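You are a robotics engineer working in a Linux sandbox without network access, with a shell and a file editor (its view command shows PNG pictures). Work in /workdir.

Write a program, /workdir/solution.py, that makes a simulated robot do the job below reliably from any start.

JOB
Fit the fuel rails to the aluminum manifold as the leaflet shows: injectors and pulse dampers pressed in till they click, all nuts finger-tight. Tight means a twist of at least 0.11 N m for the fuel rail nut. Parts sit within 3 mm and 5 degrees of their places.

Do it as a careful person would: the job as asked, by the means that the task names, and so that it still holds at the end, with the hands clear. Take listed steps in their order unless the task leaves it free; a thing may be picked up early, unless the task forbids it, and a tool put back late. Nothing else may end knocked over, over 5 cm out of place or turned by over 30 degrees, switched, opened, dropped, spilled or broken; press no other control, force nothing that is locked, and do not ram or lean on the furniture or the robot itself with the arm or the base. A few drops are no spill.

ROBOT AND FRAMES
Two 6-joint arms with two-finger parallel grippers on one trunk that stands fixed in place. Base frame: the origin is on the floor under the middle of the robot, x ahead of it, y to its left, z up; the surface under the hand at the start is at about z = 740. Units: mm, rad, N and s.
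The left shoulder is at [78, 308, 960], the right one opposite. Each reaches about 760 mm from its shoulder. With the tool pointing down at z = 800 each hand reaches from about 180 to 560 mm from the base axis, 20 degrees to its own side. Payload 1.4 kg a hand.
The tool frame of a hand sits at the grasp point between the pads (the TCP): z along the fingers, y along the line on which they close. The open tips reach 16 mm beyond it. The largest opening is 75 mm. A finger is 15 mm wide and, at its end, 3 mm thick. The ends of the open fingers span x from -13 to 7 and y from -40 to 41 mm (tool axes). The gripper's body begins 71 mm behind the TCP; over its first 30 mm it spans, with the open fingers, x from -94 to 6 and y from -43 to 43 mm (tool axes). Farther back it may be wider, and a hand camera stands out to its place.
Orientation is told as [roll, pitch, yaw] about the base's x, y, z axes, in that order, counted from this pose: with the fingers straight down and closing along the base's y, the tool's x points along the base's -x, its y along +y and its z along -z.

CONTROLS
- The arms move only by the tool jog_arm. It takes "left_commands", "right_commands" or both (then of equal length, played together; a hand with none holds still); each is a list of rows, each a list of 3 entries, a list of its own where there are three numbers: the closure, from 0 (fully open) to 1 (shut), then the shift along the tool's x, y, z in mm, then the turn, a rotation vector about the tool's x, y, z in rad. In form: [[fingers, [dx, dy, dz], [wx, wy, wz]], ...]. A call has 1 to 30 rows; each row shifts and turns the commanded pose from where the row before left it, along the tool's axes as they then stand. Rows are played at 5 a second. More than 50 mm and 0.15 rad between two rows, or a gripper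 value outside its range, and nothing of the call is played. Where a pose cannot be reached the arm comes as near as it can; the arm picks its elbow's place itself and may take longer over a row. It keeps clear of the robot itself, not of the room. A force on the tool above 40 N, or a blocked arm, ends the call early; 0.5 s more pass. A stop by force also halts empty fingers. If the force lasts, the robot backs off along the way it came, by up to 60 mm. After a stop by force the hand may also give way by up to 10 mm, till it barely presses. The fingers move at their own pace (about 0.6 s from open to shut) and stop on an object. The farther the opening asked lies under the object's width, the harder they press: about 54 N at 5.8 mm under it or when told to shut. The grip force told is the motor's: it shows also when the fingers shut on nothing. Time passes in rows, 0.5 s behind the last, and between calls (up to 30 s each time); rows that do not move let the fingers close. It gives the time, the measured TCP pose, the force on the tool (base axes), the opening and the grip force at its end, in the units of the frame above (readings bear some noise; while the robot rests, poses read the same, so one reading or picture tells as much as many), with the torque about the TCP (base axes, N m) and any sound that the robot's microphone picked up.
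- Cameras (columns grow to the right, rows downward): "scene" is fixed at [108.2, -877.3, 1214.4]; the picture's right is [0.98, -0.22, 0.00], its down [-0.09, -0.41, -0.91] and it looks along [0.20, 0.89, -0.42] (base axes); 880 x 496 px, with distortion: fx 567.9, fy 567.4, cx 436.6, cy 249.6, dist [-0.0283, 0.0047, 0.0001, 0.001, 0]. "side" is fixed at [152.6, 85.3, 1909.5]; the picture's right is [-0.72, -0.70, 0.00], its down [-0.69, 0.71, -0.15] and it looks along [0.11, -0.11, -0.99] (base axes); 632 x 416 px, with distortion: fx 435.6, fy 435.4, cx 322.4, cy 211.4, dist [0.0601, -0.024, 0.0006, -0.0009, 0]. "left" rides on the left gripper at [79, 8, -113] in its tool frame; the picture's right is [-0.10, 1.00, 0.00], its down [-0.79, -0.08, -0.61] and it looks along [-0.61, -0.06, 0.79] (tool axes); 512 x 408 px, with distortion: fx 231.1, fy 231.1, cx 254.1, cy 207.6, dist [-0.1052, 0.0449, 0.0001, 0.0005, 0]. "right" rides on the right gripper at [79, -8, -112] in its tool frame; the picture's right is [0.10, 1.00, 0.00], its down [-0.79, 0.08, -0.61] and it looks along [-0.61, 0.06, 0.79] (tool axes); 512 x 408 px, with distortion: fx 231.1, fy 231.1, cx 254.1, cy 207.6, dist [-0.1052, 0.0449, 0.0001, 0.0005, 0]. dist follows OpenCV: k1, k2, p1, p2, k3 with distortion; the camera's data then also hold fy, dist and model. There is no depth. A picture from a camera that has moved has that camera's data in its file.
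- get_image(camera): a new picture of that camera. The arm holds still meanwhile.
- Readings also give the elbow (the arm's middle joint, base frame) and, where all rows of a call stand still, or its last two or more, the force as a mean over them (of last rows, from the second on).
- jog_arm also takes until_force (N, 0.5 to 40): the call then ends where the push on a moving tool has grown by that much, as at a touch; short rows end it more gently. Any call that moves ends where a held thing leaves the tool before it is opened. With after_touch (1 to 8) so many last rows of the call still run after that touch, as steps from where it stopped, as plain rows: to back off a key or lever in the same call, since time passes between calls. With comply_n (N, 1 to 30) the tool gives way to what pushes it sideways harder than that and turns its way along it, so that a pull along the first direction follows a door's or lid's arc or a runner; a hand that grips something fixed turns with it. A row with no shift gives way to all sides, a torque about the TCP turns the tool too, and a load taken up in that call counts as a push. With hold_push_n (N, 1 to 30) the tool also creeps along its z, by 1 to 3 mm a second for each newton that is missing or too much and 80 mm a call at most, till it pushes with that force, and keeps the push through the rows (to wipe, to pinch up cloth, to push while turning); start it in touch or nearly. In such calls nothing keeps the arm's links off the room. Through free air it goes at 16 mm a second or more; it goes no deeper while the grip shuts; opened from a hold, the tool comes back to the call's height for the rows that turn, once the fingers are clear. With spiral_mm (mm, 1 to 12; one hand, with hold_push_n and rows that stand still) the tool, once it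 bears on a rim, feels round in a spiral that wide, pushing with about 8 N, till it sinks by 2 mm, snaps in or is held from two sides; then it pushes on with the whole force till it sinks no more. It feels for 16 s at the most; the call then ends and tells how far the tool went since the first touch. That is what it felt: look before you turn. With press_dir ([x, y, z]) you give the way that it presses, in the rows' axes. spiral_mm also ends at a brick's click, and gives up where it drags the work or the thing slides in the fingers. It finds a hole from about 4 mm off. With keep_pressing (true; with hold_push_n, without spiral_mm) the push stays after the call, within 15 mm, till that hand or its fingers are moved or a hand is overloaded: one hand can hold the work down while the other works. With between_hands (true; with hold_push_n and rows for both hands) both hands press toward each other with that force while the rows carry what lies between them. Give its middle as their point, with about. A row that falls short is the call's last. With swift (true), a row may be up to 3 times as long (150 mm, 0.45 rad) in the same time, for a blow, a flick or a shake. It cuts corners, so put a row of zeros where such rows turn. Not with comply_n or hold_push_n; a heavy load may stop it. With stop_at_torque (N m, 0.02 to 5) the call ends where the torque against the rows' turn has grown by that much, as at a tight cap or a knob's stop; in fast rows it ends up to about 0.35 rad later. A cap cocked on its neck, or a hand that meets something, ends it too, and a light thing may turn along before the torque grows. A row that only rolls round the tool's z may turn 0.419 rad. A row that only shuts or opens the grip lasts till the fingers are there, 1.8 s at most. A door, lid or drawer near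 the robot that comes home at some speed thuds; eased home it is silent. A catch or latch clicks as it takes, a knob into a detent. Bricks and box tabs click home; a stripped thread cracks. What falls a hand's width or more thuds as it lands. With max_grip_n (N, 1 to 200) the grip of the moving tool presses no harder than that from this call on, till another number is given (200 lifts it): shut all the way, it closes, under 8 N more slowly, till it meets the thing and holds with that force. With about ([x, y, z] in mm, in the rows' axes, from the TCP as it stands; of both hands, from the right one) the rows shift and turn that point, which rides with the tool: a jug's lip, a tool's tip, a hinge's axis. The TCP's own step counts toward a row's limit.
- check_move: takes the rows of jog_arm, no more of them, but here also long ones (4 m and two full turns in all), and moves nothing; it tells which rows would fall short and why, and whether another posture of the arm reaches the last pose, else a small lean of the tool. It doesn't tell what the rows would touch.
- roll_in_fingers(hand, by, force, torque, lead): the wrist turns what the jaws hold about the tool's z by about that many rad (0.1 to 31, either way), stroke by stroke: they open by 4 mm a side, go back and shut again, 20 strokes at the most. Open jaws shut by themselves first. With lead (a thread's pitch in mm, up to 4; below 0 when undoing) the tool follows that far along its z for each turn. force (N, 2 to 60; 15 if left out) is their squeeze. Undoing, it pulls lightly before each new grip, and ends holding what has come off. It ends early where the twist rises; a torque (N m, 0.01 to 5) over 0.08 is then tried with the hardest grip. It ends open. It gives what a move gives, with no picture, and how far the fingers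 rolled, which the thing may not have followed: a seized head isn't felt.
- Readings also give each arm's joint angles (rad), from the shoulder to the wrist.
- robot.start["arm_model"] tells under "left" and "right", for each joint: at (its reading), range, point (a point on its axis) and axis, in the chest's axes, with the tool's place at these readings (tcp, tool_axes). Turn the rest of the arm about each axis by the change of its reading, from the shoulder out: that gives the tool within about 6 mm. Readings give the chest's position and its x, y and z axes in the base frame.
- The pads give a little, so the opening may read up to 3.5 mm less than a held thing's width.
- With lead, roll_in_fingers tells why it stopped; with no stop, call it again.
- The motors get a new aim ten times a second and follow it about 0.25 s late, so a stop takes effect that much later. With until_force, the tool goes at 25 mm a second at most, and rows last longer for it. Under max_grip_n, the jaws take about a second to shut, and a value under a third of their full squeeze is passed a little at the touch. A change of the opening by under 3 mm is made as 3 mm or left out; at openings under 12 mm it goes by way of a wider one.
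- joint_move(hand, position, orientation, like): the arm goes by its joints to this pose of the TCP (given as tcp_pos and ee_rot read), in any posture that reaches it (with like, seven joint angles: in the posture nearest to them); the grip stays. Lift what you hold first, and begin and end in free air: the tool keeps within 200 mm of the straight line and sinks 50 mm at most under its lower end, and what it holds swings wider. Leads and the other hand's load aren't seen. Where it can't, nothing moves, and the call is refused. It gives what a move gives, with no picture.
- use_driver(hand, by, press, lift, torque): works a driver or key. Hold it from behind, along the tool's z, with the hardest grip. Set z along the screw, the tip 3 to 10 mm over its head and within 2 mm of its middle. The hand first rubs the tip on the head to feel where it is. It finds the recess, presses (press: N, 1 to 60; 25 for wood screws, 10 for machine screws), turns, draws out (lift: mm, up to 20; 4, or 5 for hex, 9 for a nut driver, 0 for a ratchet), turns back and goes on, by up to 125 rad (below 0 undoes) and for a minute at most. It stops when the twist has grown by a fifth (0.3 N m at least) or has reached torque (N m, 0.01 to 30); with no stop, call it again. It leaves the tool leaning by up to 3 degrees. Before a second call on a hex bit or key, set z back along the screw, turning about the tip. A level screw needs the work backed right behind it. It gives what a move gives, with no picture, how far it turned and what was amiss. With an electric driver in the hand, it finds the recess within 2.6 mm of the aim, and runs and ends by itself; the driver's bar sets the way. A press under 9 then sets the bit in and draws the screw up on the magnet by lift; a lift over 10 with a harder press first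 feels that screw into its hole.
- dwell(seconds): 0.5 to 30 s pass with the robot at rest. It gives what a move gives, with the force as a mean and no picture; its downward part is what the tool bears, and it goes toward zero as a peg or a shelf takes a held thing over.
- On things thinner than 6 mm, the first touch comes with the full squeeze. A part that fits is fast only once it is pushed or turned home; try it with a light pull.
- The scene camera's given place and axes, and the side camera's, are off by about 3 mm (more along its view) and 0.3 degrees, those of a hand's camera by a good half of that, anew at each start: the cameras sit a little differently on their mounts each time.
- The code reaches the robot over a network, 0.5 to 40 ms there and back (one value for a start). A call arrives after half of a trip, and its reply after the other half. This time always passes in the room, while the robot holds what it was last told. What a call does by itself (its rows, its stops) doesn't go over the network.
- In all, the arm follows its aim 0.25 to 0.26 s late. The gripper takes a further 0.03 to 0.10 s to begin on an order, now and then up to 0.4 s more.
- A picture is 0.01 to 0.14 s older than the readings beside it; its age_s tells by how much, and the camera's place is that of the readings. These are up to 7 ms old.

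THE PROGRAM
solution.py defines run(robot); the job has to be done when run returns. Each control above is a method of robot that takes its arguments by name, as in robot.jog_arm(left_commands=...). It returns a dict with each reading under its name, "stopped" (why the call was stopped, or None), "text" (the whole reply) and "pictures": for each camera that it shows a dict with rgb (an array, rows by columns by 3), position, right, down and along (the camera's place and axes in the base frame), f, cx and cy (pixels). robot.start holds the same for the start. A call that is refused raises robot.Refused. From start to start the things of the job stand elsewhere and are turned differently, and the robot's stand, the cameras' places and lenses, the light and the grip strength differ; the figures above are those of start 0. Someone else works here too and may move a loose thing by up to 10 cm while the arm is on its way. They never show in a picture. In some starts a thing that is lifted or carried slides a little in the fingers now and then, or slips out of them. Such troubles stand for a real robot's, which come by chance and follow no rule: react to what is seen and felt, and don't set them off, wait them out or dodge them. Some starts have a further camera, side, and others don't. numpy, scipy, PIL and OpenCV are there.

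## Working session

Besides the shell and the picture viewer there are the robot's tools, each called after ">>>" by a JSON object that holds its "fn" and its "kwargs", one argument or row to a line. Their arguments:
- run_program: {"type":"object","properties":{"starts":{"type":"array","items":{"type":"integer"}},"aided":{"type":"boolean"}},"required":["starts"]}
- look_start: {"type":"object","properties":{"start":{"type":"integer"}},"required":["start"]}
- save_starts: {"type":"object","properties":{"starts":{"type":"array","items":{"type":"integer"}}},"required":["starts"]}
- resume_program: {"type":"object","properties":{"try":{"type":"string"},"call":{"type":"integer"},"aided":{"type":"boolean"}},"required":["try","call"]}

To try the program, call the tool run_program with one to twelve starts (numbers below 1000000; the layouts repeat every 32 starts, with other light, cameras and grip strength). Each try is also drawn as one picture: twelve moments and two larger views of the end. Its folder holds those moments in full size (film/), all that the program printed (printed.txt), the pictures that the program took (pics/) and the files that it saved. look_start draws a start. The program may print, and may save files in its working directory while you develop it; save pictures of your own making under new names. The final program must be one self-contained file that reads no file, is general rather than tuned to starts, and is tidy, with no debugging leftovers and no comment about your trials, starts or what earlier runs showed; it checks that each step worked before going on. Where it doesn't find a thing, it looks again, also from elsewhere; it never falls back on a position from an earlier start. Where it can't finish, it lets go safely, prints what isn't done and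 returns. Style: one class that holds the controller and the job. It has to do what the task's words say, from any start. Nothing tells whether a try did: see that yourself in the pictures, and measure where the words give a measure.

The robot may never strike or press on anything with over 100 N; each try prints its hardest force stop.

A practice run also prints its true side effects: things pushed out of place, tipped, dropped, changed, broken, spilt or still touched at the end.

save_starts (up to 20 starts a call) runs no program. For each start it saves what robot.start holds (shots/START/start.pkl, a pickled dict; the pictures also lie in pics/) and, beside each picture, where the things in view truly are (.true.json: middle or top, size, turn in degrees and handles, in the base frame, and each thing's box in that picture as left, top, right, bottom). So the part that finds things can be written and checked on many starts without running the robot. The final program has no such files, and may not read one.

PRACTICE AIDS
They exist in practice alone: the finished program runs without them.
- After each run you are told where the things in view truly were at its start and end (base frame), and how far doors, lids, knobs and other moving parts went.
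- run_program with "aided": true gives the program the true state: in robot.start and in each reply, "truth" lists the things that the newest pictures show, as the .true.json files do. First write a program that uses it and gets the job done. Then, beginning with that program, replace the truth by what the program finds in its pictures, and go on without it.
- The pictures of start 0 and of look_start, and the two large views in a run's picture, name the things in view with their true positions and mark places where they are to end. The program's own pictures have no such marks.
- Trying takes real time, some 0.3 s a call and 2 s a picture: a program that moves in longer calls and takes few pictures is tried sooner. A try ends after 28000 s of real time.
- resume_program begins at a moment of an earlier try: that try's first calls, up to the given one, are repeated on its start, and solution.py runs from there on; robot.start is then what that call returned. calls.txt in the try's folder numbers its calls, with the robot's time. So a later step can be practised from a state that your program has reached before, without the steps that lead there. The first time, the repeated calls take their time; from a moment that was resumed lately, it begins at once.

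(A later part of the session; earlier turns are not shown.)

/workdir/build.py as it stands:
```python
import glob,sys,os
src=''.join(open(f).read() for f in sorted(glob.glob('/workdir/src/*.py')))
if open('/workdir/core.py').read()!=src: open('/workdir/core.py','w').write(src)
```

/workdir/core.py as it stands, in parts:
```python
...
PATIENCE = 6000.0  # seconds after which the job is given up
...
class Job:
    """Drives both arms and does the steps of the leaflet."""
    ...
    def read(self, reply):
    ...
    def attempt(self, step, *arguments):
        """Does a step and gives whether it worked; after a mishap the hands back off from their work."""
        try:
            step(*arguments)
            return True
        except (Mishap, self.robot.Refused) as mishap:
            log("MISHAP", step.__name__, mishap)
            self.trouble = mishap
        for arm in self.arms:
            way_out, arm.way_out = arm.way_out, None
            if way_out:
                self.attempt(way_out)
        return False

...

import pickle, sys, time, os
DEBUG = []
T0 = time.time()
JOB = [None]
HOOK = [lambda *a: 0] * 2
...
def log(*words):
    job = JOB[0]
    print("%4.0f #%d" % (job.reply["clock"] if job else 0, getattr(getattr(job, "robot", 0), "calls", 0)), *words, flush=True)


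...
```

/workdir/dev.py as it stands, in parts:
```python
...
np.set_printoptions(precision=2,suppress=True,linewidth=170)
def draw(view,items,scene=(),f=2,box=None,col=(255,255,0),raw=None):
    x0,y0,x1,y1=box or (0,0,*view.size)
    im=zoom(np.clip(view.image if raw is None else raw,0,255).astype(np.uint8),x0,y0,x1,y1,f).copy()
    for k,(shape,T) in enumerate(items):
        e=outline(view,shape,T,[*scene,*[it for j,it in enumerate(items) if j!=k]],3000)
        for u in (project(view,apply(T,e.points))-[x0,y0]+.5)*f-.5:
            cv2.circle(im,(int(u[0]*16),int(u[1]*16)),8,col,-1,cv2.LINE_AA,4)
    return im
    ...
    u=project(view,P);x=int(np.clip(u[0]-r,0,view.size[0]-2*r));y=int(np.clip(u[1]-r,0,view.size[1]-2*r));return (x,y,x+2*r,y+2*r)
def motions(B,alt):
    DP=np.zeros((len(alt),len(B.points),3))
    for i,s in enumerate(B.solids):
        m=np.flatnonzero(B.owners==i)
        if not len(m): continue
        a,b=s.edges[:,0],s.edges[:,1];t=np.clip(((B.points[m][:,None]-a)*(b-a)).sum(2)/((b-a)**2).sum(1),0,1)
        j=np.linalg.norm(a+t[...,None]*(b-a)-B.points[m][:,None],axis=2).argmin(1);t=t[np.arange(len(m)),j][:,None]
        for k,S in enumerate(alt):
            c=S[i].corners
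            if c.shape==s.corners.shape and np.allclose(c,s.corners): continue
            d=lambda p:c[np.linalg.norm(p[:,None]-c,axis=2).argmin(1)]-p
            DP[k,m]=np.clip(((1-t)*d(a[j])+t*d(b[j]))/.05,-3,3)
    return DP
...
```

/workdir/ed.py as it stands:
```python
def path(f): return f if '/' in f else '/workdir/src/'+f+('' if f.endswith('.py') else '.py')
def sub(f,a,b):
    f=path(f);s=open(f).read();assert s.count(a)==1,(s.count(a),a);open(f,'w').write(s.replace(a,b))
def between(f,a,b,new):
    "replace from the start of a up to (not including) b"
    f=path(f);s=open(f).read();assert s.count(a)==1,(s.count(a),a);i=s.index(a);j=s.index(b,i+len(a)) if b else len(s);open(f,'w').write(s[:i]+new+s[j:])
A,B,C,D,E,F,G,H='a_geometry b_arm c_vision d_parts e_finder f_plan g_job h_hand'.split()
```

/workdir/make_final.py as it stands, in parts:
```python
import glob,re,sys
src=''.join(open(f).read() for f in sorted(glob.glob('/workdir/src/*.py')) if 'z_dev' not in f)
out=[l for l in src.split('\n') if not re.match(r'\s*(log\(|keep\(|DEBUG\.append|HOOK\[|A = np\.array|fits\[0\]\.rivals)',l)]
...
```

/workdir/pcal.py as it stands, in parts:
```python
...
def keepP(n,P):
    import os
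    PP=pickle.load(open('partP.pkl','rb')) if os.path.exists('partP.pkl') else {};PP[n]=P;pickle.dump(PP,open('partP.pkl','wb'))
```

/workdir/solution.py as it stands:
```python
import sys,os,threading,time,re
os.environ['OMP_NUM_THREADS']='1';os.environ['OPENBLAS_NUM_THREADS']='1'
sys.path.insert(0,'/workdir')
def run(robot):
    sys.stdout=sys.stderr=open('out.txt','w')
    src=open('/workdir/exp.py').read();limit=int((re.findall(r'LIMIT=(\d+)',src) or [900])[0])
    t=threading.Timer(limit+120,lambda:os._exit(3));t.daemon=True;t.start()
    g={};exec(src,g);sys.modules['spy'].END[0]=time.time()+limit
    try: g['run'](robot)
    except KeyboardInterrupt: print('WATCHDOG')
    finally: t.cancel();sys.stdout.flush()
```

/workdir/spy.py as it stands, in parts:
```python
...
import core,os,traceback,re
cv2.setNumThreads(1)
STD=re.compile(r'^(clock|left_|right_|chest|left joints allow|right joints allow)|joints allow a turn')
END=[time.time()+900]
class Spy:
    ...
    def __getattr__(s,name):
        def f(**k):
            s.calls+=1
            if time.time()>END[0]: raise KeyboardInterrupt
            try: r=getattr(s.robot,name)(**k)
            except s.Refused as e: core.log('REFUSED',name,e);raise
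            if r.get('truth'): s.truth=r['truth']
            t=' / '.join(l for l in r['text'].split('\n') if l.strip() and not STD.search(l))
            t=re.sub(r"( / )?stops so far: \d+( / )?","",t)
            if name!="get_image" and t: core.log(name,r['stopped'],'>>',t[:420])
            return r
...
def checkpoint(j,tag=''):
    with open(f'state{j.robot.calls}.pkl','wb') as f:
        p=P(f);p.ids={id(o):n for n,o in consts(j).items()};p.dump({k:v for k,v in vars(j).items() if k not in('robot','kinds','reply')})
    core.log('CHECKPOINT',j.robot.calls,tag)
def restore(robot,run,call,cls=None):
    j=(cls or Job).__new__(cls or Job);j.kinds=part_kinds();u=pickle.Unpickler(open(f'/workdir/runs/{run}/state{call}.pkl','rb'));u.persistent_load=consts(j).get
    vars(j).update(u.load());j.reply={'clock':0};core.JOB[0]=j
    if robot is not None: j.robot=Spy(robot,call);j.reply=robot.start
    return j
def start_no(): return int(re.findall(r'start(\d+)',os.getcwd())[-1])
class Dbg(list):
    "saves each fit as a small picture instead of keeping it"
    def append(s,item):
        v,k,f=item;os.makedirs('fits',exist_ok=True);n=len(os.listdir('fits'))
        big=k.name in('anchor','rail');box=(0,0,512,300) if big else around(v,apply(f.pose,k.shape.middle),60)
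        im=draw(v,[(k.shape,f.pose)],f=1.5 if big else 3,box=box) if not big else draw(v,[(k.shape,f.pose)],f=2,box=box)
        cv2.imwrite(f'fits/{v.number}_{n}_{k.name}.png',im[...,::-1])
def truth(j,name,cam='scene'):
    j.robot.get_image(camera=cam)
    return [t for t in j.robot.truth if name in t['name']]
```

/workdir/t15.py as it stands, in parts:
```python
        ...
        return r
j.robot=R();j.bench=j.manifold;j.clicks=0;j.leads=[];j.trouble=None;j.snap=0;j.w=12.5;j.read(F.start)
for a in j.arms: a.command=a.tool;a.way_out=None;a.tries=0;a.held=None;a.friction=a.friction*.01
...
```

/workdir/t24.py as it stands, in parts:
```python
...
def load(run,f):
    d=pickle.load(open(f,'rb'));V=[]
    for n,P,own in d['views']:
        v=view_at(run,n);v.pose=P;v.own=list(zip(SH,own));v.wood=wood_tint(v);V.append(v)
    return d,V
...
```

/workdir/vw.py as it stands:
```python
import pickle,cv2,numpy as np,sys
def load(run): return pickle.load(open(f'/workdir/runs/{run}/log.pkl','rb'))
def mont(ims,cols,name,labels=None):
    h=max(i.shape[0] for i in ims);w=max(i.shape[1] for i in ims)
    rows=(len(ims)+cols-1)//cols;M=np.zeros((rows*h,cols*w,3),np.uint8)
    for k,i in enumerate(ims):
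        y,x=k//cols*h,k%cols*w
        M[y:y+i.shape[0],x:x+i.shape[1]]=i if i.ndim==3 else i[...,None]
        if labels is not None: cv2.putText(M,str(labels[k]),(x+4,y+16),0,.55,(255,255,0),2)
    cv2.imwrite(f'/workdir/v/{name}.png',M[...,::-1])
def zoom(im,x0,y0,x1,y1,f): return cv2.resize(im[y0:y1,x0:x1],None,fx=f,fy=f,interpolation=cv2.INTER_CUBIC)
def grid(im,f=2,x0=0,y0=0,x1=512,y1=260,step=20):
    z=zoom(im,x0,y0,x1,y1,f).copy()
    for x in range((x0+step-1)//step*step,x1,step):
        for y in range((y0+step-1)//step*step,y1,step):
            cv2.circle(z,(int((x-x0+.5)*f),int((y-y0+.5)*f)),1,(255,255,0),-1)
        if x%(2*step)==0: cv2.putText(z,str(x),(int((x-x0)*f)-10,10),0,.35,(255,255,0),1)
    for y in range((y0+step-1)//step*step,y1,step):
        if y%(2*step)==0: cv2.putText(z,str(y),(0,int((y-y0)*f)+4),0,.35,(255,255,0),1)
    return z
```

View /workdir/v/a.png

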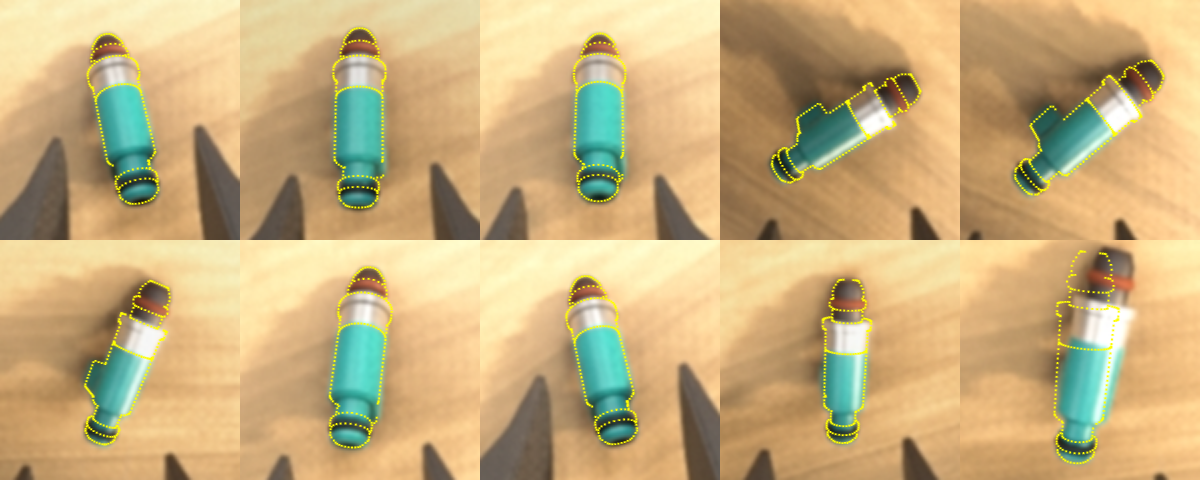

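```bash
cd /workdir; sed -i 's/^j.robot=R();/j.grasps_tried=[];j.robot=R();/' t15.py
python3 - <<'EOF'
from ed import *
sub(G,"except (Mishap, self.robot.Refused) as mishap:","except (Mishap, self.robot.Refused, ValueError) as mishap:  # the last comes of poses without joint angles")
sub(G,'log("MISHAP", step.__name__, mishap)','log("MISHAP", step.__name__, mishap, *([traceback.format_exc()] if isinstance(mishap, ValueError) else []))')
sub('z_dev','import pickle, sys, time, os','import pickle, sys, time, os, traceback')
EOF
head -20 src/a_geometry.py; grep -n "def zoom" -A4 vw.py; (time timeout 250 python3 t15.py 3) 2>&1 | grep -v "settle\|stroke\|peck\|press\|wriggle" | cut -c1-150 | tail -50
```

```text
"""Fits the fuel rails to the manifold in the order of the leaflet."""
import itertools
import re
from types import SimpleNamespace as Record

import cv2
import numpy as np
from scipy.sparse.csgraph import dijkstra
from scipy.spatial import ConvexHull
from scipy.spatial.transform import Rotation

# ---------------------------------------------------------------------------
# Rigid motions: poses are 4 x 4 matrices, in mm and rad
# ---------------------------------------------------------------------------

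X, Y, Z = np.eye(3)


def unit(v):
    v = np.asarray(v, float)
11:def zoom(im,x0,y0,x1,y1,f): return cv2.resize(im[y0:y1,x0:x1],None,fx=f,fy=f,interpolation=cv2.INTER_CUBIC)
12-def grid(im,f=2,x0=0,y0=0,x1=512,y1=260,step=20):
13-    z=zoom(im,x0,y0,x1,y1,f).copy()
14-    for x in range((x0+step-1)//step*step,x1,step):
15-        for y in range((y0+step-1)//step*step,y1,step):
 560 #316       screwed [-3.47 -5.18 -3.22]
 563 #318    pull 43.19710996476147
 563 #318    IN nut 1 [ 1.95 -8.61 -8.03]
 570 #321 STROKES right [450. 120. -18.]
 575 #322    seated nut [0. 0. 0.] [ 0.  0. -8.  0.  0.  0.]
 581 #327 MISHAP tighten the fingers don't get round the nut
 584 #329 DONE nut
 584 #329 PLAN nut [22.25 14.42 14.43] r@[ 395 -522] t99 l49 w16.2 | r@[268  78] t34 l16 w16.2 | l@[270  75] t0 l33 w14.2 | l@seat[490  45] t0 l33 w14
 596 #336    shut 16.2 16.2 18 [-0.71  0.98  0.89]
 598 #338 PLAN 11.0 r@[268  78] t34 l16 w16.2 | l@[270  75] t0 l33 w14.2 | l@seat[490  45] t0 l33 w14.2
 606 #341    down [-3.56 -0.83 -5.33 -0.29  0.42 -0.06] [ 0.4 -0.4  0. ]
 621 #346    inspect nut [270.    75.   745.45] 1 {('nut', 1.0): 6}
 621 #346 PLAN nut [21.83  6.53 14.54] l@[270  75] t0 l33 w14.2 | l@seat[490  45] t0 l33 w14.2
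 634 #354    shut 14.2 14.2 15 [ 0.66 -1.08  0.76]
 636 #356 PLAN 2.9 l@seat[490  45] t0 l33 w14.2
 636 #356 RANGE [390. 120.]
 653 #363       screwed [-8.27  8.08 -9.58]
 656 #365    pull 41.02969747761085
 657 #366 MISHAP deliver the nut is upside down
 657 #366 PLAN 19.4 l@[364 478] t119 l28 w14.2 | l@[365 477] t99 l49 w16.2 | l@[303 527] t34 l16 w16.2 | l@[300 525] t0 l24 w14.2 | l@seat[490  45] t0
 664 #368    down [-1.34 -3.99 -4.13 -0.71  0.42 -0.29] [ 0.3  0.1 -0.2]
 671 #371    inspect nut [360.   480.   747.35] 1 {('nut', 0.0): 6}
 671 #371 PLAN nut [21.84 14.32 14.43] l@[365 477] t99 l49 w16.2 | l@[303 527] t34 l16 w16.2 | l@[300 525] t0 l24 w14.2 | l@seat[490  45] t0 l24 w14.2
 681 #378    shut 16.2 16.2 18 [-0.78 -0.54  0.76]
 683 #380 PLAN 10.6 l@[303 527] t34 l16 w16.2 | l@[300 525] t0 l24 w14.2 | l@seat[490  45] t0 l24 w14.2
 693 #383    down [-3.06 -1.51 -4.33 -0.64  0.17  0.51] [ 0.3  0.1 -0.2]
 699 #386    inspect nut [300.   525.   745.45] 1 {('nut', 1.0): 6}
 699 #386 PLAN nut [21.84  6.48 14.43] l@[300 525] t0 l24 w14.2 | l@seat[490  45] t0 l24 w14.2
 716 #395    shut 14.2 14.2 18 [ 0.17 -1.06  0.9 ]
 718 #397 PLAN 2.8 l@seat[490  45] t0 l24 w14.2
 718 #397 RANGE [390. 120.]
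 735 #406       screwed [-1.54  7.68 -1.26]
 738 #408    pull 41.73004837828421
 750 #415       screwed [-6.47  1.45 -0.99]
 753 #417    pull 42.093908370985105
 753 #417    IN nut 2 [-7.   -1.72 -4.89]
 760 #420 STROKES left [420. 180. -12.]
 766 #421    seated nut [0. 0. 0.] [ 0.  0. -8.  0.  0.  0.]
 772 #426 MISHAP tighten the fingers don't get round the nut
 774 #428 DONE nut
 774 #428 PLAN damper [3.96 3.96] r@[ 330 -480] t0 l40 w30.3 | r@seat[466 118] t0 l40 w30.3
 790 #435    shut 30.4 30.4 18 [0.78 0.83 0.81]
 791 #436 PLAN 1.5 r@seat[466 118] t0 l40 w30.3
 801 #441    IN damper 1 [-1.64  0.46 -7.94]
 802 #442    down [-2.1  -0.12 -5.87 -0.74  0.29  0.34] [ 0.4 -0.4  0. ]
 807 #446 DONE damper

real	0m57.010s
user	1m45.021s
sys	0m3.751s
```

```bash
cd /workdir; cat > make_dev.py <<'EOF'
"self-contained solution.py with logging"
import glob,re
src=''.join(open(f).read() for f in sorted(glob.glob('/workdir/src/*.py')))
dev=open('dev.py').read();spy=open('spy.py').read()
src+='\n\n'+"def zoom(im,x0,y0,x1,y1,f): return cv2.resize(im[y0:y1,x0:x1],None,fx=f,fy=f,interpolation=cv2.INTER_CUBIC)\n"
src+=dev[dev.index('def draw'):dev.index('def motions')]
src+=(spy[spy.index('cv2.setNumThreads'):spy.index('def restore')]+spy[spy.index('class Dbg'):spy.index('def truth')]).replace('core.log','log')
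src+='''
def run(robot):
    global DEBUG,PATIENCE
    import threading
    limit=6100;PATIENCE=4300
    sys.stdout=sys.stderr=open('out.txt','w')
    t=threading.Timer(limit+120,lambda:os._exit(3));t.daemon=True;t.start();END[0]=time.time()+limit
    try:
        j=Job(Spy(robot));JOB[0]=j;DEBUG=Dbg();HOOK[0]=checkpoint
        j.run()
    except KeyboardInterrupt: print('WATCHDOG')
    except Exception: traceback.print_exc()
    log('END',round(time.time()-T0),'s real',round(time.process_time()),'s cpu')
    t.cancel();sys.stdout.flush()
'''
src=src.replace('import itertools','import os\nos.environ["OMP_NUM_THREADS"]=os.environ["OPENBLAS_NUM_THREADS"]="1"\nimport itertools',1)
compile(src,'x','exec');open('solution.py','w').write(src)
EOF
python3 make_dev.py; cp -r src src_run040; python3 -m pyflakes solution.py 2>/dev/null | head; mkdir -p /tmp/t && cd /tmp/t && cat > t.py <<'EOF'
import sys,pickle,importlib.util
sp=importlib.util.spec_from_file_location('solution','/workdir/solution.py');m=importlib.util.module_from_spec(sp);sp.loader.exec_module(m)
class R:
    start=pickle.load(open('/workdir/shots/0/start.pkl','rb'))
    class Refused(Exception): pass
    def jog_arm(s,**k): raise KeyboardInterrupt
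m.run(R())
j=m.JOB[0];m.checkpoint(j)
EOF
python3 t.py; cat out.txt; ls
```

```text
   0 #0 mount 0.7288610774633447 [ 0.29 -0.43 -1.23 -0.   -0.    0.  ]
   0 #0 mount 0.6720542921560431 [-0.3  -0.83  1.9  -0.    0.    0.  ]
   0 #0 manifold [np.float64(0.9516907955608592)] [399.48  51.51 740.  ] -0.00024030297436731078
WATCHDOG
   0 #1 END 1 s real 1 s cpu
   0 #1 CHECKPOINT 1 
out.txt
state1.pkl
t.py
```

>>> {"fn": "run_program", "kwargs": {
  "starts": [44,45,46,47,48,49,50,51,52,53,54,55]
}}

```text
start 44: the program ran to its end; ended at 2701 s after 1257 calls; force stops 0; side effects: none; picture: runs/040_start44/film.png
truly, at the start (base frame, mm): rail spacer middle [555.0, -292.0, 758.0], turned -3.0 degrees; rail spacer middle [264.0, -363.0, 758.0], turned -156.0 degrees; rail spacer middle [277.0, -323.0, 758.0], turned 109.0 degrees; rail spacer middle [564.0, -372.0, 758.0], turned -128.0 degrees; fuel rail middle [260.0, 162.0, 761.0], turned -88.0 degrees; fuel rail middle [280.0, -153.0, 761.0], turned -90.0 degrees; fuel injector middle [311.0, 354.0, 749.0], turned 16.0 degrees; fuel injector middle [419.0, 190.0, 749.0], turned 107.0 degrees; fuel injector middle [443.0, 387.0, 749.0], turned -98.0 degrees; fuel injector middle [337.0, 211.0, 749.0], turned -8.0 degrees; fuel injector middle [607.0, 182.0, 749.0], turned -74.0 degrees; fuel injector middle [567.0, 278.0, 749.0], turned 170.0 degrees; fuel rail nut middle [425.0, -170.0, 745.0], turned -137.0 degrees; fuel rail nut middle [377.0, -271.0, 761.0], turned -77.0 degrees; fuel rail nut middle [339.0, -306.0, 761.0], turned 126.0 degrees; fuel rail nut middle [235.0, -252.0, 745.0], turned 178.0 degrees
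truly, at the end (base frame, mm): rail spacer middle [541.0, 42.0, 820.0], turned 51.0 degrees; rail spacer middle [360.0, 45.0, 820.0], turned -114.0 degrees; rail spacer middle [358.0, -45.0, 820.0], turned -151.0 degrees; rail spacer middle [540.0, -47.0, 820.0], turned -95.0 degrees; fuel rail middle [528.0, 0.0, 832.0], turned 89.0 degrees; fuel rail middle [372.0, -2.0, 832.0], turned -91.0 degrees; fuel injector middle [517.0, 82.0, 790.0], turned -93.0 degrees; fuel injector middle [385.0, 84.0, 790.0], turned -92.0 degrees; fuel injector middle [516.0, -8.0, 790.0], turned -92.0 degrees; fuel injector middle [382.0, -96.0, 790.0], turned -91.0 degrees; fuel injector middle [515.0, -98.0, 790.0], turned -87.0 degrees; fuel injector middle [383.0, -6.0, 790.0], turned -95.0 degrees; fuel rail nut middle [359.0, -45.0, 847.0], turned -28.0 degrees; fuel rail nut middle [539.0, -47.0, 847.0], turned -111.0 degrees; fuel rail nut middle [540.0, 43.0, 847.0], turned 81.0 degrees; fuel rail nut middle [361.0, 45.0, 847.0], turned 146.0 degrees

start 45: the program ran to its end; ended at 1317 s after 703 calls; force stops 0; side effects: none; picture: runs/040_start45/film.png
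truly, at the start (base frame, mm): rail spacer middle [271.0, -404.0, 758.0], turned -122.0 degrees; rail spacer middle [252.0, -227.0, 758.0], turned 139.0 degrees; rail spacer middle [423.0, -240.0, 760.0], turned 54.0 degrees; rail spacer middle [537.0, -117.0, 758.0], turned 151.0 degrees; fuel rail middle [219.0, 253.0, 761.0], turned -87.0 degrees; fuel rail middle [214.0, -69.0, 761.0], turned -90.0 degrees; fuel injector middle [525.0, 353.0, 749.0], turned 162.0 degrees; fuel injector middle [421.0, 251.0, 749.0], turned 63.0 degrees; fuel injector middle [297.0, 257.0, 749.0], turned 29.0 degrees; fuel injector middle [417.0, 476.0, 749.0], turned 90.0 degrees; fuel injector middle [571.0, 53.0, 749.0], turned 105.0 degrees; fuel injector middle [595.0, 244.0, 749.0], turned 97.0 degrees; fuel rail nut middle [371.0, -211.0, 761.0], turned -95.0 degrees; fuel rail nut middle [333.0, -224.0, 761.0], turned -77.0 degrees; fuel rail nut middle [336.0, -310.0, 761.0], turned 57.0 degrees; fuel rail nut middle [507.0, -291.0, 745.0], turned 119.0 degrees
truly, at the end (base frame, mm): rail spacer middle [310.0, 95.0, 820.0], turned 63.0 degrees; rail spacer middle [310.0, 5.0, 820.0], turned 107.0 degrees; rail spacer middle [489.0, 95.0, 820.0], turned -60.0 degrees; rail spacer middle [490.0, 4.0, 820.0], turned -147.0 degrees; fuel rail middle [219.0, 253.0, 761.0], turned -87.0 degrees; fuel rail middle [214.0, -69.0, 761.0], turned -90.0 degrees; fuel injector middle [334.0, 44.0, 790.0], turned -87.0 degrees; fuel injector middle [334.0, 134.0, 790.0], turned -93.0 degrees; fuel injector middle [466.0, 134.0, 790.0], turned -92.0 degrees; fuel injector middle [334.0, -46.0, 790.0], turned -93.0 degrees; fuel injector middle [466.0, -46.0, 790.0], turned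 -94.0 degrees; fuel injector middle [466.0, 44.0, 790.0], turned -85.0 degrees; fuel rail nut middle [371.0, -211.0, 761.0], turned -95.0 degrees; fuel rail nut middle [333.0, -224.0, 761.0], turned -77.0 degrees; fuel rail nut middle [336.0, -310.0, 761.0], turned 57.0 degrees; fuel rail nut middle [507.0, -291.0, 745.0], turned 119.0 degrees

start 46: the program ran to its end; ended at 1070 s after 598 calls; force stops 0; side effects: none; picture: runs/040_start46/film.png
truly, at the start (base frame, mm): rail spacer middle [469.0, -76.0, 758.0], turned -105.0 degrees; rail spacer middle [565.0, -371.0, 758.0], turned 180.0 degrees; rail spacer middle [403.0, -211.0, 758.0], turned -30.0 degrees; rail spacer middle [529.0, -333.0, 758.0], turned 80.0 degrees; fuel rail middle [364.0, 389.0, 761.0], turned -80.0 degrees; fuel rail middle [380.0, -53.0, 761.0], turned -90.0 degrees; fuel injector middle [477.0, 295.0, 749.0], turned 77.0 degrees; fuel injector middle [350.0, 126.0, 749.0], turned 179.0 degrees; fuel injector middle [372.0, 210.0, 749.0], turned -11.0 degrees; fuel injector middle [685.0, 136.0, 749.0], turned -135.0 degrees; fuel injector middle [569.0, 510.0, 749.0], turned 64.0 degrees; fuel injector middle [706.0, 246.0, 749.0], turned 17.0 degrees; fuel rail nut middle [695.0, -211.0, 745.0], turned -156.0 degrees; fuel rail nut middle [483.0, -174.0, 761.0], turned -77.0 degrees; fuel rail nut middle [550.0, -102.0, 761.0], turned 41.0 degrees; fuel rail nut middle [613.0, -315.0, 745.0], turned 169.0 degrees
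truly, at the end (base frame, mm): rail spacer middle [469.0, -76.0, 758.0], turned -105.0 degrees; rail spacer middle [565.0, -371.0, 758.0], turned 180.0 degrees; rail spacer middle [403.0, -211.0, 758.0], turned -30.0 degrees; rail spacer middle [529.0, -333.0, 758.0], turned 80.0 degrees; fuel rail middle [364.0, 389.0, 761.0], turned -80.0 degrees; fuel rail middle [380.0, -53.0, 761.0], turned -90.0 degrees; fuel injector middle [484.0, 4.0, 790.0], turned -92.0 degrees; fuel injector middle [616.0, 94.0, 790.0], turned -92.0 degrees; fuel injector middle [616.0, 184.0, 790.0], turned -91.0 degrees; fuel injector middle [616.0, 4.0, 790.0], turned -89.0 degrees; fuel injector middle [484.0, 184.0, 790.0], turned -93.0 degrees; fuel injector middle [484.0, 94.0, 790.0], turned -87.0 degrees; fuel rail nut middle [695.0, -211.0, 745.0], turned -156.0 degrees; fuel rail nut middle [483.0, -174.0, 761.0], turned -77.0 degrees; fuel rail nut middle [550.0, -102.0, 761.0], turned 41.0 degrees; fuel rail nut middle [613.0, -315.0, 745.0], turned 169.0 degrees

start 47: the program ran to its end; ended at 2556 s after 1238 calls; force stops 0; side effects: none; picture: runs/040_start47/film.png
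truly, at the start (base frame, mm): rail spacer middle [608.0, 55.0, 758.0], turned 57.0 degrees; rail spacer middle [334.0, -125.0, 758.0], turned -170.0 degrees; rail spacer middle [329.0, -207.0, 758.0], turned -175.0 degrees; rail spacer middle [563.0, -155.0, 758.0], turned 56.0 degrees; fuel rail middle [273.0, 298.0, 761.0], turned 96.0 degrees; fuel rail middle [259.0, -191.0, 761.0], turned 83.0 degrees; fuel injector middle [459.0, 490.0, 749.0], turned -81.0 degrees; fuel injector middle [591.0, 270.0, 749.0], turned 158.0 degrees; fuel injector middle [606.0, 449.0, 749.0], turned -82.0 degrees; fuel injector middle [656.0, 324.0, 749.0], turned 176.0 degrees; fuel injector middle [419.0, 240.0, 749.0], turned 110.0 degrees; fuel injector middle [605.0, 356.0, 749.0], turned 31.0 degrees; fuel rail nut middle [248.0, 22.0, 745.0], turned 10.0 degrees; fuel rail nut middle [383.0, -224.0, 761.0], turned -77.0 degrees; fuel rail nut middle [502.0, -318.0, 761.0], turned 115.0 degrees; fuel rail nut middle [570.0, -374.0, 745.0], turned -35.0 degrees
truly, at the end (base frame, mm): rail spacer middle [539.0, 6.0, 820.0], turned 98.0 degrees; rail spacer middle [537.0, 97.0, 820.0], turned -127.0 degrees; rail spacer middle [356.0, 92.0, 820.0], turned -136.0 degrees; rail spacer middle [358.0, 3.0, 820.0], turned 61.0 degrees; fuel rail middle [370.0, 46.0, 832.0], turned -89.0 degrees; fuel rail middle [525.0, 54.0, 832.0], turned 91.0 degrees; fuel injector middle [516.0, -45.0, 790.0], turned -85.0 degrees; fuel injector middle [382.0, 42.0, 790.0], turned -86.0 degrees; fuel injector middle [513.0, 45.0, 790.0], turned -90.0 degrees; fuel injector middle [379.0, 132.0, 790.0], turned -94.0 degrees; fuel injector middle [384.0, -48.0, 790.0], turned -86.0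 degrees; fuel injector middle [511.0, 135.0, 790.0], turned -91.0 degrees; fuel rail nut middle [538.0, 7.0, 847.0], turned -12.0 degrees; fuel rail nut middle [358.0, 3.0, 847.0], turned 137.0 degrees; fuel rail nut middle [356.0, 93.0, 847.0], turned 1.0 degrees; pulse damper middle [385.0, -70.0, 857.0], turned -3.0 degrees

start 48: the program ran to its end; ended at 1448 s after 747 calls; force stops 0; side effects: none; picture: runs/040_start48/film.png
truly, at the start (base frame, mm): rail spacer middle [280.0, -15.0, 758.0], turned 85.0 degrees; rail spacer middle [557.0, -454.0, 758.0], turned -77.0 degrees; rail spacer middle [612.0, -199.0, 758.0], turned 57.0 degrees; rail spacer middle [555.0, -185.0, 758.0], turned 21.0 degrees; fuel rail middle [310.0, 142.0, 761.0], turned -82.0 degrees; fuel rail middle [339.0, -161.0, 761.0], turned -88.0 degrees; fuel injector middle [393.0, 398.0, 749.0], turned 56.0 degrees; fuel injector middle [308.0, 329.0, 749.0], turned 100.0 degrees; fuel injector middle [686.0, 358.0, 749.0], turned 30.0 degrees; fuel injector middle [536.0, 201.0, 749.0], turned 75.0 degrees; fuel injector middle [526.0, 419.0, 749.0], turned 176.0 degrees; fuel injector middle [627.0, 227.0, 749.0], turned 176.0 degrees; fuel rail nut middle [414.0, -414.0, 747.0], turned 95.0 degrees; fuel rail nut middle [433.0, -274.0, 761.0], turned -77.0 degrees; fuel rail nut middle [361.0, -397.0, 745.0], turned 118.0 degrees; fuel rail nut middle [603.0, -317.0, 745.0], turned 81.0 degrees
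truly, at the end (base frame, mm): rail spacer middle [280.0, -15.0, 758.0], turned 85.0 degrees; rail spacer middle [557.0, -454.0, 758.0], turned -77.0 degrees; rail spacer middle [612.0, -199.0, 758.0], turned 57.0 degrees; rail spacer middle [555.0, -185.0, 758.0], turned 21.0 degrees; fuel rail middle [310.0, 142.0, 761.0], turned -82.0 degrees; fuel rail middle [339.0, -161.0, 761.0], turned -88.0 degrees; fuel injector middle [566.0, 84.0, 790.0], turned -92.0 degrees; fuel injector middle [568.0, -96.0, 790.0], turned -68.0 degrees; fuel injector middle [434.0, -6.0, 790.0], turned -90.0 degrees; fuel injector middle [434.0, -96.0, 790.0], turned -92.0 degrees; fuel injector middle [566.0, -6.0, 790.0], turned -93.0 degrees; fuel injector middle [434.0, 84.0, 790.0], turned -87.0 degrees; fuel rail nut middle [414.0, -414.0, 747.0], turned 95.0 degrees; fuel rail nut middle [433.0, -274.0, 761.0], turned -77.0 degrees; fuel rail nut middle [361.0, -397.0, 745.0], turned 118.0 degrees; fuel rail nut middle [603.0, -317.0, 745.0], turned 81.0 degrees

start 49: the program ran to its end; ended at 1009 s after 554 calls; force stops 0; side effects: none; picture: runs/040_start49/film.png
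truly, at the start (base frame, mm): rail spacer middle [228.0, -39.0, 758.0], turned 66.0 degrees; rail spacer middle [353.0, -462.0, 758.0], turned 15.0 degrees; rail spacer middle [557.0, -82.0, 758.0], turned 38.0 degrees; rail spacer middle [363.0, -417.0, 758.0], turned -147.0 degrees; fuel rail middle [225.0, 126.0, 761.0], turned -93.0 degrees; fuel rail middle [223.0, -237.0, 761.0], turned -95.0 degrees; fuel injector middle [522.0, 334.0, 749.0], turned -177.0 degrees; fuel injector middle [376.0, 197.0, 749.0], turned 63.0 degrees; fuel injector middle [556.0, 3.0, 749.0], turned -63.0 degrees; fuel injector middle [366.0, 442.0, 749.0], turned 91.0 degrees; fuel injector middle [429.0, 416.0, 749.0], turned 167.0 degrees; fuel injector middle [525.0, 271.0, 749.0], turned 86.0 degrees; fuel rail nut middle [511.0, -305.0, 748.0], turned -90.0 degrees; fuel rail nut middle [356.0, -263.0, 761.0], turned -76.0 degrees; fuel rail nut middle [396.0, -231.0, 761.0], turned 55.0 degrees; fuel rail nut middle [535.0, -397.0, 745.0], turned -99.0 degrees
truly, at the end (base frame, mm): rail spacer middle [228.0, -39.0, 758.0], turned 66.0 degrees; rail spacer middle [353.0, -462.0, 758.0], turned 15.0 degrees; rail spacer middle [557.0, -82.0, 758.0], turned 38.0 degrees; rail spacer middle [363.0, -417.0, 758.0], turned -147.0 degrees; fuel rail middle [225.0, 126.0, 761.0], turned -93.0 degrees; fuel rail middle [223.0, -237.0, 761.0], turned -95.0 degrees; fuel injector middle [334.0, -6.0, 790.0], turned -93.0 degrees; fuel injector middle [334.0, 84.0, 790.0], turned -93.0 degrees; fuel injector middle [466.0, -96.0, 790.0], turned -86.0 degrees; fuel injector middle [466.0, 84.0, 790.0], turned -91.0 degrees; fuel injector middle [466.0, -6.0, 790.0], turned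 -92.0 degrees; fuel injector middle [334.0, -96.0, 790.0], turned -86.0 degrees; fuel rail nut middle [511.0, -305.0, 748.0], turned -90.0 degrees; fuel rail nut middle [356.0, -263.0, 761.0], turned -76.0 degrees; fuel rail nut middle [396.0, -231.0, 761.0], turned 55.0 degrees; fuel rail nut middle [535.0, -397.0, 745.0], turned -99.0 degrees

start 50: the program ran to its end; ended at 1525 s after 845 calls; force stops 0; side effects: none; picture: runs/040_start50/film.png
truly, at the start (base frame, mm): rail spacer middle [670.0, -219.0, 758.0], turned 130.0 degrees; rail spacer middle [275.0, -413.0, 758.0], turned 10.0 degrees; rail spacer middle [311.0, -308.0, 758.0], turned 140.0 degrees; rail spacer middle [413.0, -414.0, 758.0], turned -45.0 degrees; fuel rail middle [273.0, 148.0, 761.0], turned -81.0 degrees; fuel rail middle [265.0, -141.0, 761.0], turned -79.0 degrees; fuel injector middle [284.0, 329.0, 749.0], turned 56.0 degrees; fuel injector middle [533.0, 185.0, 749.0], turned -66.0 degrees; fuel injector middle [311.0, 407.0, 749.0], turned 161.0 degrees; fuel injector middle [448.0, 440.0, 749.0], turned 57.0 degrees; fuel injector middle [625.0, 333.0, 749.0], turned -62.0 degrees; fuel injector middle [566.0, 259.0, 749.0], turned 94.0 degrees; fuel rail nut middle [528.0, -277.0, 761.0], turned -8.0 degrees; fuel rail nut middle [383.0, -274.0, 761.0], turned -77.0 degrees; fuel rail nut middle [363.0, -464.0, 745.0], turned -125.0 degrees; fuel rail nut middle [540.0, -421.0, 745.0], turned -152.0 degrees
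truly, at the end (base frame, mm): rail spacer middle [670.0, -219.0, 758.0], turned 130.0 degrees; rail spacer middle [275.0, -413.0, 758.0], turned 10.0 degrees; rail spacer middle [311.0, -308.0, 758.0], turned 140.0 degrees; rail spacer middle [413.0, -414.0, 758.0], turned -45.0 degrees; fuel rail middle [273.0, 148.0, 761.0], turned -81.0 degrees; fuel rail middle [265.0, -141.0, 761.0], turned -79.0 degrees; fuel injector middle [516.0, 84.0, 790.0], turned -91.0 degrees; fuel injector middle [414.0, 127.0, 759.0], turned -34.0 degrees; fuel injector middle [516.0, -96.0, 790.0], turned -89.0 degrees; fuel injector middle [384.0, -96.0, 790.0], turned -91.0 degrees; fuel injector middle [516.0, -6.0, 790.0], turned -92.0 degrees; fuel injector middle [384.0, -6.0, 790.0], turned -93.0 degrees; fuel rail nut middle [528.0, -277.0, 761.0], turned -8.0 degrees; fuel rail nut middle [383.0, -274.0, 761.0], turned -77.0 degrees; fuel rail nut middle [363.0, -464.0, 745.0], turned -125.0 degrees; fuel rail nut middle [540.0, -421.0, 745.0], turned -152.0 degrees

start 51: the program ran to its end; ended at 2655 s after 1331 calls; force stops 0; side effects: none; picture: runs/040_start51/film.png
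truly, at the start (base frame, mm): rail spacer middle [657.0, -152.0, 758.0], turned -158.0 degrees; rail spacer middle [336.0, -481.0, 758.0], turned -131.0 degrees; rail spacer middle [552.0, -282.0, 758.0], turned -149.0 degrees; rail spacer middle [628.0, -452.0, 758.0], turned 47.0 degrees; fuel rail middle [317.0, 29.0, 761.0], turned -98.0 degrees; fuel rail middle [342.0, -311.0, 761.0], turned -92.0 degrees; fuel injector middle [442.0, 330.0, 749.0], turned 144.0 degrees; fuel injector middle [615.0, 308.0, 749.0], turned -66.0 degrees; fuel injector middle [491.0, 95.0, 749.0], turned 104.0 degrees; fuel injector middle [627.0, 153.0, 749.0], turned -142.0 degrees; fuel injector middle [630.0, 80.0, 749.0], turned 82.0 degrees; fuel injector middle [343.0, 228.0, 749.0], turned -12.0 degrees; fuel rail nut middle [602.0, -390.0, 745.0], turned 9.0 degrees; fuel rail nut middle [433.0, -374.0, 761.0], turned -77.0 degrees; fuel rail nut middle [602.0, -324.0, 745.0], turned -51.0 degrees; fuel rail nut middle [485.0, -315.0, 761.0], turned 66.0 degrees
truly, at the end (base frame, mm): rail spacer middle [590.0, -145.0, 820.0], turned 113.0 degrees; rail spacer middle [410.0, -145.0, 820.0], turned 167.0 degrees; rail spacer middle [409.0, -56.0, 820.0], turned -134.0 degrees; rail spacer middle [590.0, -55.0, 820.0], turned 72.0 degrees; fuel rail middle [421.0, -103.0, 832.0], turned -90.0 degrees; fuel rail middle [578.0, -98.0, 832.0], turned 90.0 degrees; fuel injector middle [433.0, -106.0, 790.0], turned -91.0 degrees; fuel injector middle [565.0, -16.0, 790.0], turned -91.0 degrees; fuel injector middle [433.0, -16.0, 790.0], turned -86.0 degrees; fuel injector middle [566.0, -196.0, 790.0], turned -88.0 degrees; fuel injector middle [566.0, -106.0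, 790.0], turned -87.0 degrees; fuel injector middle [434.0, -196.0, 790.0], turned -91.0 degrees; fuel rail nut middle [409.0, -56.0, 847.0], turned 173.0 degrees; fuel rail nut middle [589.0, -55.0, 847.0], turned -119.0 degrees; fuel rail nut middle [410.0, -146.0, 847.0], turned 4.0 degrees; fuel rail nut middle [590.0, -145.0, 847.0], turned 155.0 degrees

start 52: the program ran to its end; ended at 1066 s after 604 calls; force stops 1, the hardest at 40 N; side effects: none; picture: runs/040_start52/film.png
truly, at the start (base frame, mm): rail spacer middle [549.0, -37.0, 758.0], turned 87.0 degrees; rail spacer middle [254.0, -375.0, 758.0], turned -117.0 degrees; rail spacer middle [220.0, -524.0, 758.0], turned -33.0 degrees; rail spacer middle [545.0, -317.0, 758.0], turned 160.0 degrees; fuel rail middle [231.0, 40.0, 761.0], turned -92.0 degrees; fuel rail middle [197.0, -244.0, 761.0], turned -88.0 degrees; fuel injector middle [413.0, 314.0, 749.0], turned -107.0 degrees; fuel injector middle [517.0, 300.0, 749.0], turned -101.0 degrees; fuel injector middle [224.0, 248.0, 749.0], turned -154.0 degrees; fuel injector middle [324.0, 309.0, 749.0], turned 110.0 degrees; fuel injector middle [525.0, 130.0, 749.0], turned 171.0 degrees; fuel injector middle [625.0, 222.0, 749.0], turned 81.0 degrees; fuel rail nut middle [320.0, -279.0, 745.0], turned -104.0 degrees; fuel rail nut middle [333.0, -374.0, 761.0], turned -77.0 degrees; fuel rail nut middle [508.0, -459.0, 745.0], turned -135.0 degrees; fuel rail nut middle [490.0, -435.0, 748.0], turned -96.0 degrees
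truly, at the end (base frame, mm): rail spacer middle [549.0, -37.0, 758.0], turned 87.0 degrees; rail spacer middle [254.0, -375.0, 758.0], turned -117.0 degrees; rail spacer middle [220.0, -524.0, 758.0], turned -33.0 degrees; rail spacer middle [545.0, -317.0, 758.0], turned 160.0 degrees; fuel rail middle [231.0, 40.0, 761.0], turned -92.0 degrees; fuel rail middle [197.0, -244.0, 761.0], turned -88.0 degrees; fuel injector middle [466.0, -196.0, 790.0], turned -91.0 degrees; fuel injector middle [466.0, -106.0, 790.0], turned -93.0 degrees; fuel injector middle [334.0, -106.0, 790.0], turned -86.0 degrees; fuel injector middle [466.0, -16.0, 790.0], turned -90.0 degrees; fuel injector middle [333.0, -196.0, 790.0], turned -95.0 degrees; fuel injector middle [334.0, -16.0, 790.0], turned -93.0 degrees; fuel rail nut middle [320.0, -279.0, 745.0], turned -104.0 degrees; fuel rail nut middle [333.0, -374.0, 761.0], turned -77.0 degrees; fuel rail nut middle [508.0, -459.0, 745.0], turned -135.0 degrees; fuel rail nut middle [490.0, -435.0, 748.0], turned -96.0 degrees

start 53: the program ran to its end; ended at 2498 s after 1263 calls; force stops 0; side effects: none; picture: runs/040_start53/film.png
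truly, at the start (base frame, mm): rail spacer middle [588.0, -6.0, 758.0], turned -2.0 degrees; rail spacer middle [656.0, -184.0, 758.0], turned -25.0 degrees; rail spacer middle [370.0, -433.0, 758.0], turned -15.0 degrees; rail spacer middle [247.0, -310.0, 758.0], turned 30.0 degrees; fuel rail middle [226.0, 191.0, 761.0], turned -87.0 degrees; fuel rail middle [215.0, -105.0, 761.0], turned -94.0 degrees; fuel injector middle [219.0, 352.0, 749.0], turned 22.0 degrees; fuel injector middle [323.0, 225.0, 749.0], turned -133.0 degrees; fuel injector middle [320.0, 438.0, 749.0], turned -112.0 degrees; fuel injector middle [634.0, 410.0, 749.0], turned 51.0 degrees; fuel injector middle [557.0, 219.0, 749.0], turned 177.0 degrees; fuel injector middle [443.0, 231.0, 749.0], turned -111.0 degrees; fuel rail nut middle [273.0, -321.0, 748.0], turned 86.0 degrees; fuel rail nut middle [333.0, -224.0, 761.0], turned -77.0 degrees; fuel rail nut middle [354.0, -131.0, 745.0], turned -44.0 degrees; fuel rail nut middle [452.0, -158.0, 761.0], turned 29.0 degrees
truly, at the end (base frame, mm): rail spacer middle [588.0, -6.0, 758.0], turned -2.0 degrees; rail spacer middle [656.0, -184.0, 758.0], turned -25.0 degrees; rail spacer middle [370.0, -433.0, 758.0], turned -15.0 degrees; rail spacer middle [247.0, -310.0, 758.0], turned 30.0 degrees; fuel rail middle [227.0, 190.0, 761.0], turned -88.0 degrees; fuel rail middle [215.0, -105.0, 761.0], turned -94.0 degrees; fuel injector middle [334.0, 44.0, 790.0], turned -92.0 degrees; fuel injector middle [466.0, 134.0, 790.0], turned -92.0 degrees; fuel injector middle [466.0, 44.0, 790.0], turned -92.0 degrees; fuel injector middle [334.0, -46.0, 790.0], turned -86.0 degrees; fuel injector middle [466.0, -46.0, 790.0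], turned -94.0 degrees; fuel injector middle [326.0, -12.0, 786.0], turned -47.0 degrees; fuel rail nut middle [273.0, -321.0, 748.0], turned 86.0 degrees; fuel rail nut middle [354.0, -131.0, 745.0], turned -44.0 degrees; fuel rail nut middle [452.0, -158.0, 761.0], turned 30.0 degrees; pulse damper middle [465.0, -396.0, 754.0], turned 113.0 degrees

start 54: the program ran to its end; ended at 971 s after 522 calls; force stops 0; side effects: none; picture: runs/040_start54/film.png
truly, at the start (base frame, mm): rail spacer middle [420.0, -385.0, 758.0], turned -22.0 degrees; rail spacer middle [542.0, -31.0, 758.0], turned 137.0 degrees; rail spacer middle [411.0, -348.0, 758.0], turned 76.0 degrees; rail spacer middle [311.0, -341.0, 758.0], turned 33.0 degrees; fuel rail middle [253.0, 180.0, 761.0], turned 90.0 degrees; fuel rail middle [206.0, -123.0, 761.0], turned -88.0 degrees; fuel injector middle [523.0, 380.0, 749.0], turned 102.0 degrees; fuel injector middle [451.0, 565.0, 749.0], turned -3.0 degrees; fuel injector middle [545.0, 309.0, 749.0], turned 62.0 degrees; fuel injector middle [556.0, 156.0, 749.0], turned -38.0 degrees; fuel injector middle [206.0, 528.0, 749.0], turned 148.0 degrees; fuel injector middle [237.0, 364.0, 749.0], turned -164.0 degrees; fuel rail nut middle [193.0, 64.0, 745.0], turned 150.0 degrees; fuel rail nut middle [333.0, -174.0, 761.0], turned -77.0 degrees; fuel rail nut middle [530.0, -105.0, 745.0], turned 125.0 degrees; pulse damper middle [539.0, 13.0, 754.0], turned 89.0 degrees
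truly, at the end (base frame, mm): rail spacer middle [420.0, -385.0, 758.0], turned -22.0 degrees; rail spacer middle [542.0, -31.0, 758.0], turned 137.0 degrees; rail spacer middle [411.0, -348.0, 758.0], turned 76.0 degrees; rail spacer middle [311.0, -341.0, 758.0], turned 33.0 degrees; fuel rail middle [253.0, 180.0, 761.0], turned 90.0 degrees; fuel rail middle [206.0, -123.0, 761.0], turned -88.0 degrees; fuel injector middle [334.0, 184.0, 790.0], turned -86.0 degrees; fuel injector middle [466.0, 4.0, 790.0], turned -93.0 degrees; fuel injector middle [334.0, 94.0, 790.0], turned -94.0 degrees; fuel injector middle [466.0, 94.0, 790.0], turned -92.0 degrees; fuel injector middle [466.0, 184.0, 790.0], turned -92.0 degrees; fuel injector middle [334.0, 4.0, 790.0], turned -91.0 degrees; fuel rail nut middle [193.0, 64.0, 745.0], turned 150.0 degrees; fuel rail nut middle [333.0, -174.0, 761.0], turned -77.0 degrees; fuel rail nut middle [530.0, -105.0, 745.0], turned 125.0 degrees; pulse damper middle [539.0, 13.0, 754.0], turned 89.0 degrees

start 55: the program ran to its end; ended at 995 s after 530 calls; force stops 0; side effects: none; picture: runs/040_start55/film.png
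truly, at the start (base frame, mm): rail spacer middle [562.0, -528.0, 758.0], turned 70.0 degrees; rail spacer middle [579.0, -408.0, 758.0], turned -159.0 degrees; rail spacer middle [444.0, -570.0, 758.0], turned 176.0 degrees; rail spacer middle [585.0, -484.0, 758.0], turned 139.0 degrees; fuel rail middle [279.0, 27.0, 761.0], turned -93.0 degrees; fuel rail middle [286.0, -255.0, 761.0], turned -86.0 degrees; fuel injector middle [456.0, 70.0, 749.0], turned -49.0 degrees; fuel injector middle [661.0, 99.0, 749.0], turned -130.0 degrees; fuel injector middle [286.0, 243.0, 749.0], turned -74.0 degrees; fuel injector middle [583.0, 319.0, 749.0], turned 45.0 degrees; fuel injector middle [690.0, 70.0, 749.0], turned 66.0 degrees; fuel injector middle [445.0, 319.0, 749.0], turned 83.0 degrees; fuel rail nut middle [224.0, -285.0, 745.0], turned -28.0 degrees; fuel rail nut middle [383.0, -374.0, 761.0], turned -77.0 degrees; fuel rail nut middle [378.0, -283.0, 745.0], turned -118.0 degrees; fuel rail nut middle [575.0, -275.0, 745.0], turned -179.0 degrees
truly, at the end (base frame, mm): rail spacer middle [562.0, -528.0, 758.0], turned 70.0 degrees; rail spacer middle [579.0, -408.0, 758.0], turned -159.0 degrees; rail spacer middle [444.0, -570.0, 758.0], turned 176.0 degrees; rail spacer middle [585.0, -484.0, 758.0], turned 139.0 degrees; fuel rail middle [279.0, 27.0, 761.0], turned -93.0 degrees; fuel rail middle [286.0, -255.0, 761.0], turned -86.0 degrees; fuel injector middle [384.0, -106.0, 790.0], turned -91.0 degrees; fuel injector middle [516.0, -196.0, 790.0], turned -92.0 degrees; fuel injector middle [384.0, -196.0, 790.0], turned -92.0 degrees; fuel injector middle [384.0, -16.0, 790.0], turned -92.0 degrees; fuel injector middle [516.0, -106.0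, 790.0], turned -92.0 degrees; fuel injector middle [516.0, -16.0, 790.0], turned -92.0 degrees; fuel rail nut middle [224.0, -285.0, 745.0], turned -28.0 degrees; fuel rail nut middle [383.0, -374.0, 761.0], turned -77.0 degrees; fuel rail nut middle [378.0, -283.0, 745.0], turned -118.0 degrees; fuel rail nut middle [575.0, -275.0, 745.0], turned -179.0 degrees
```

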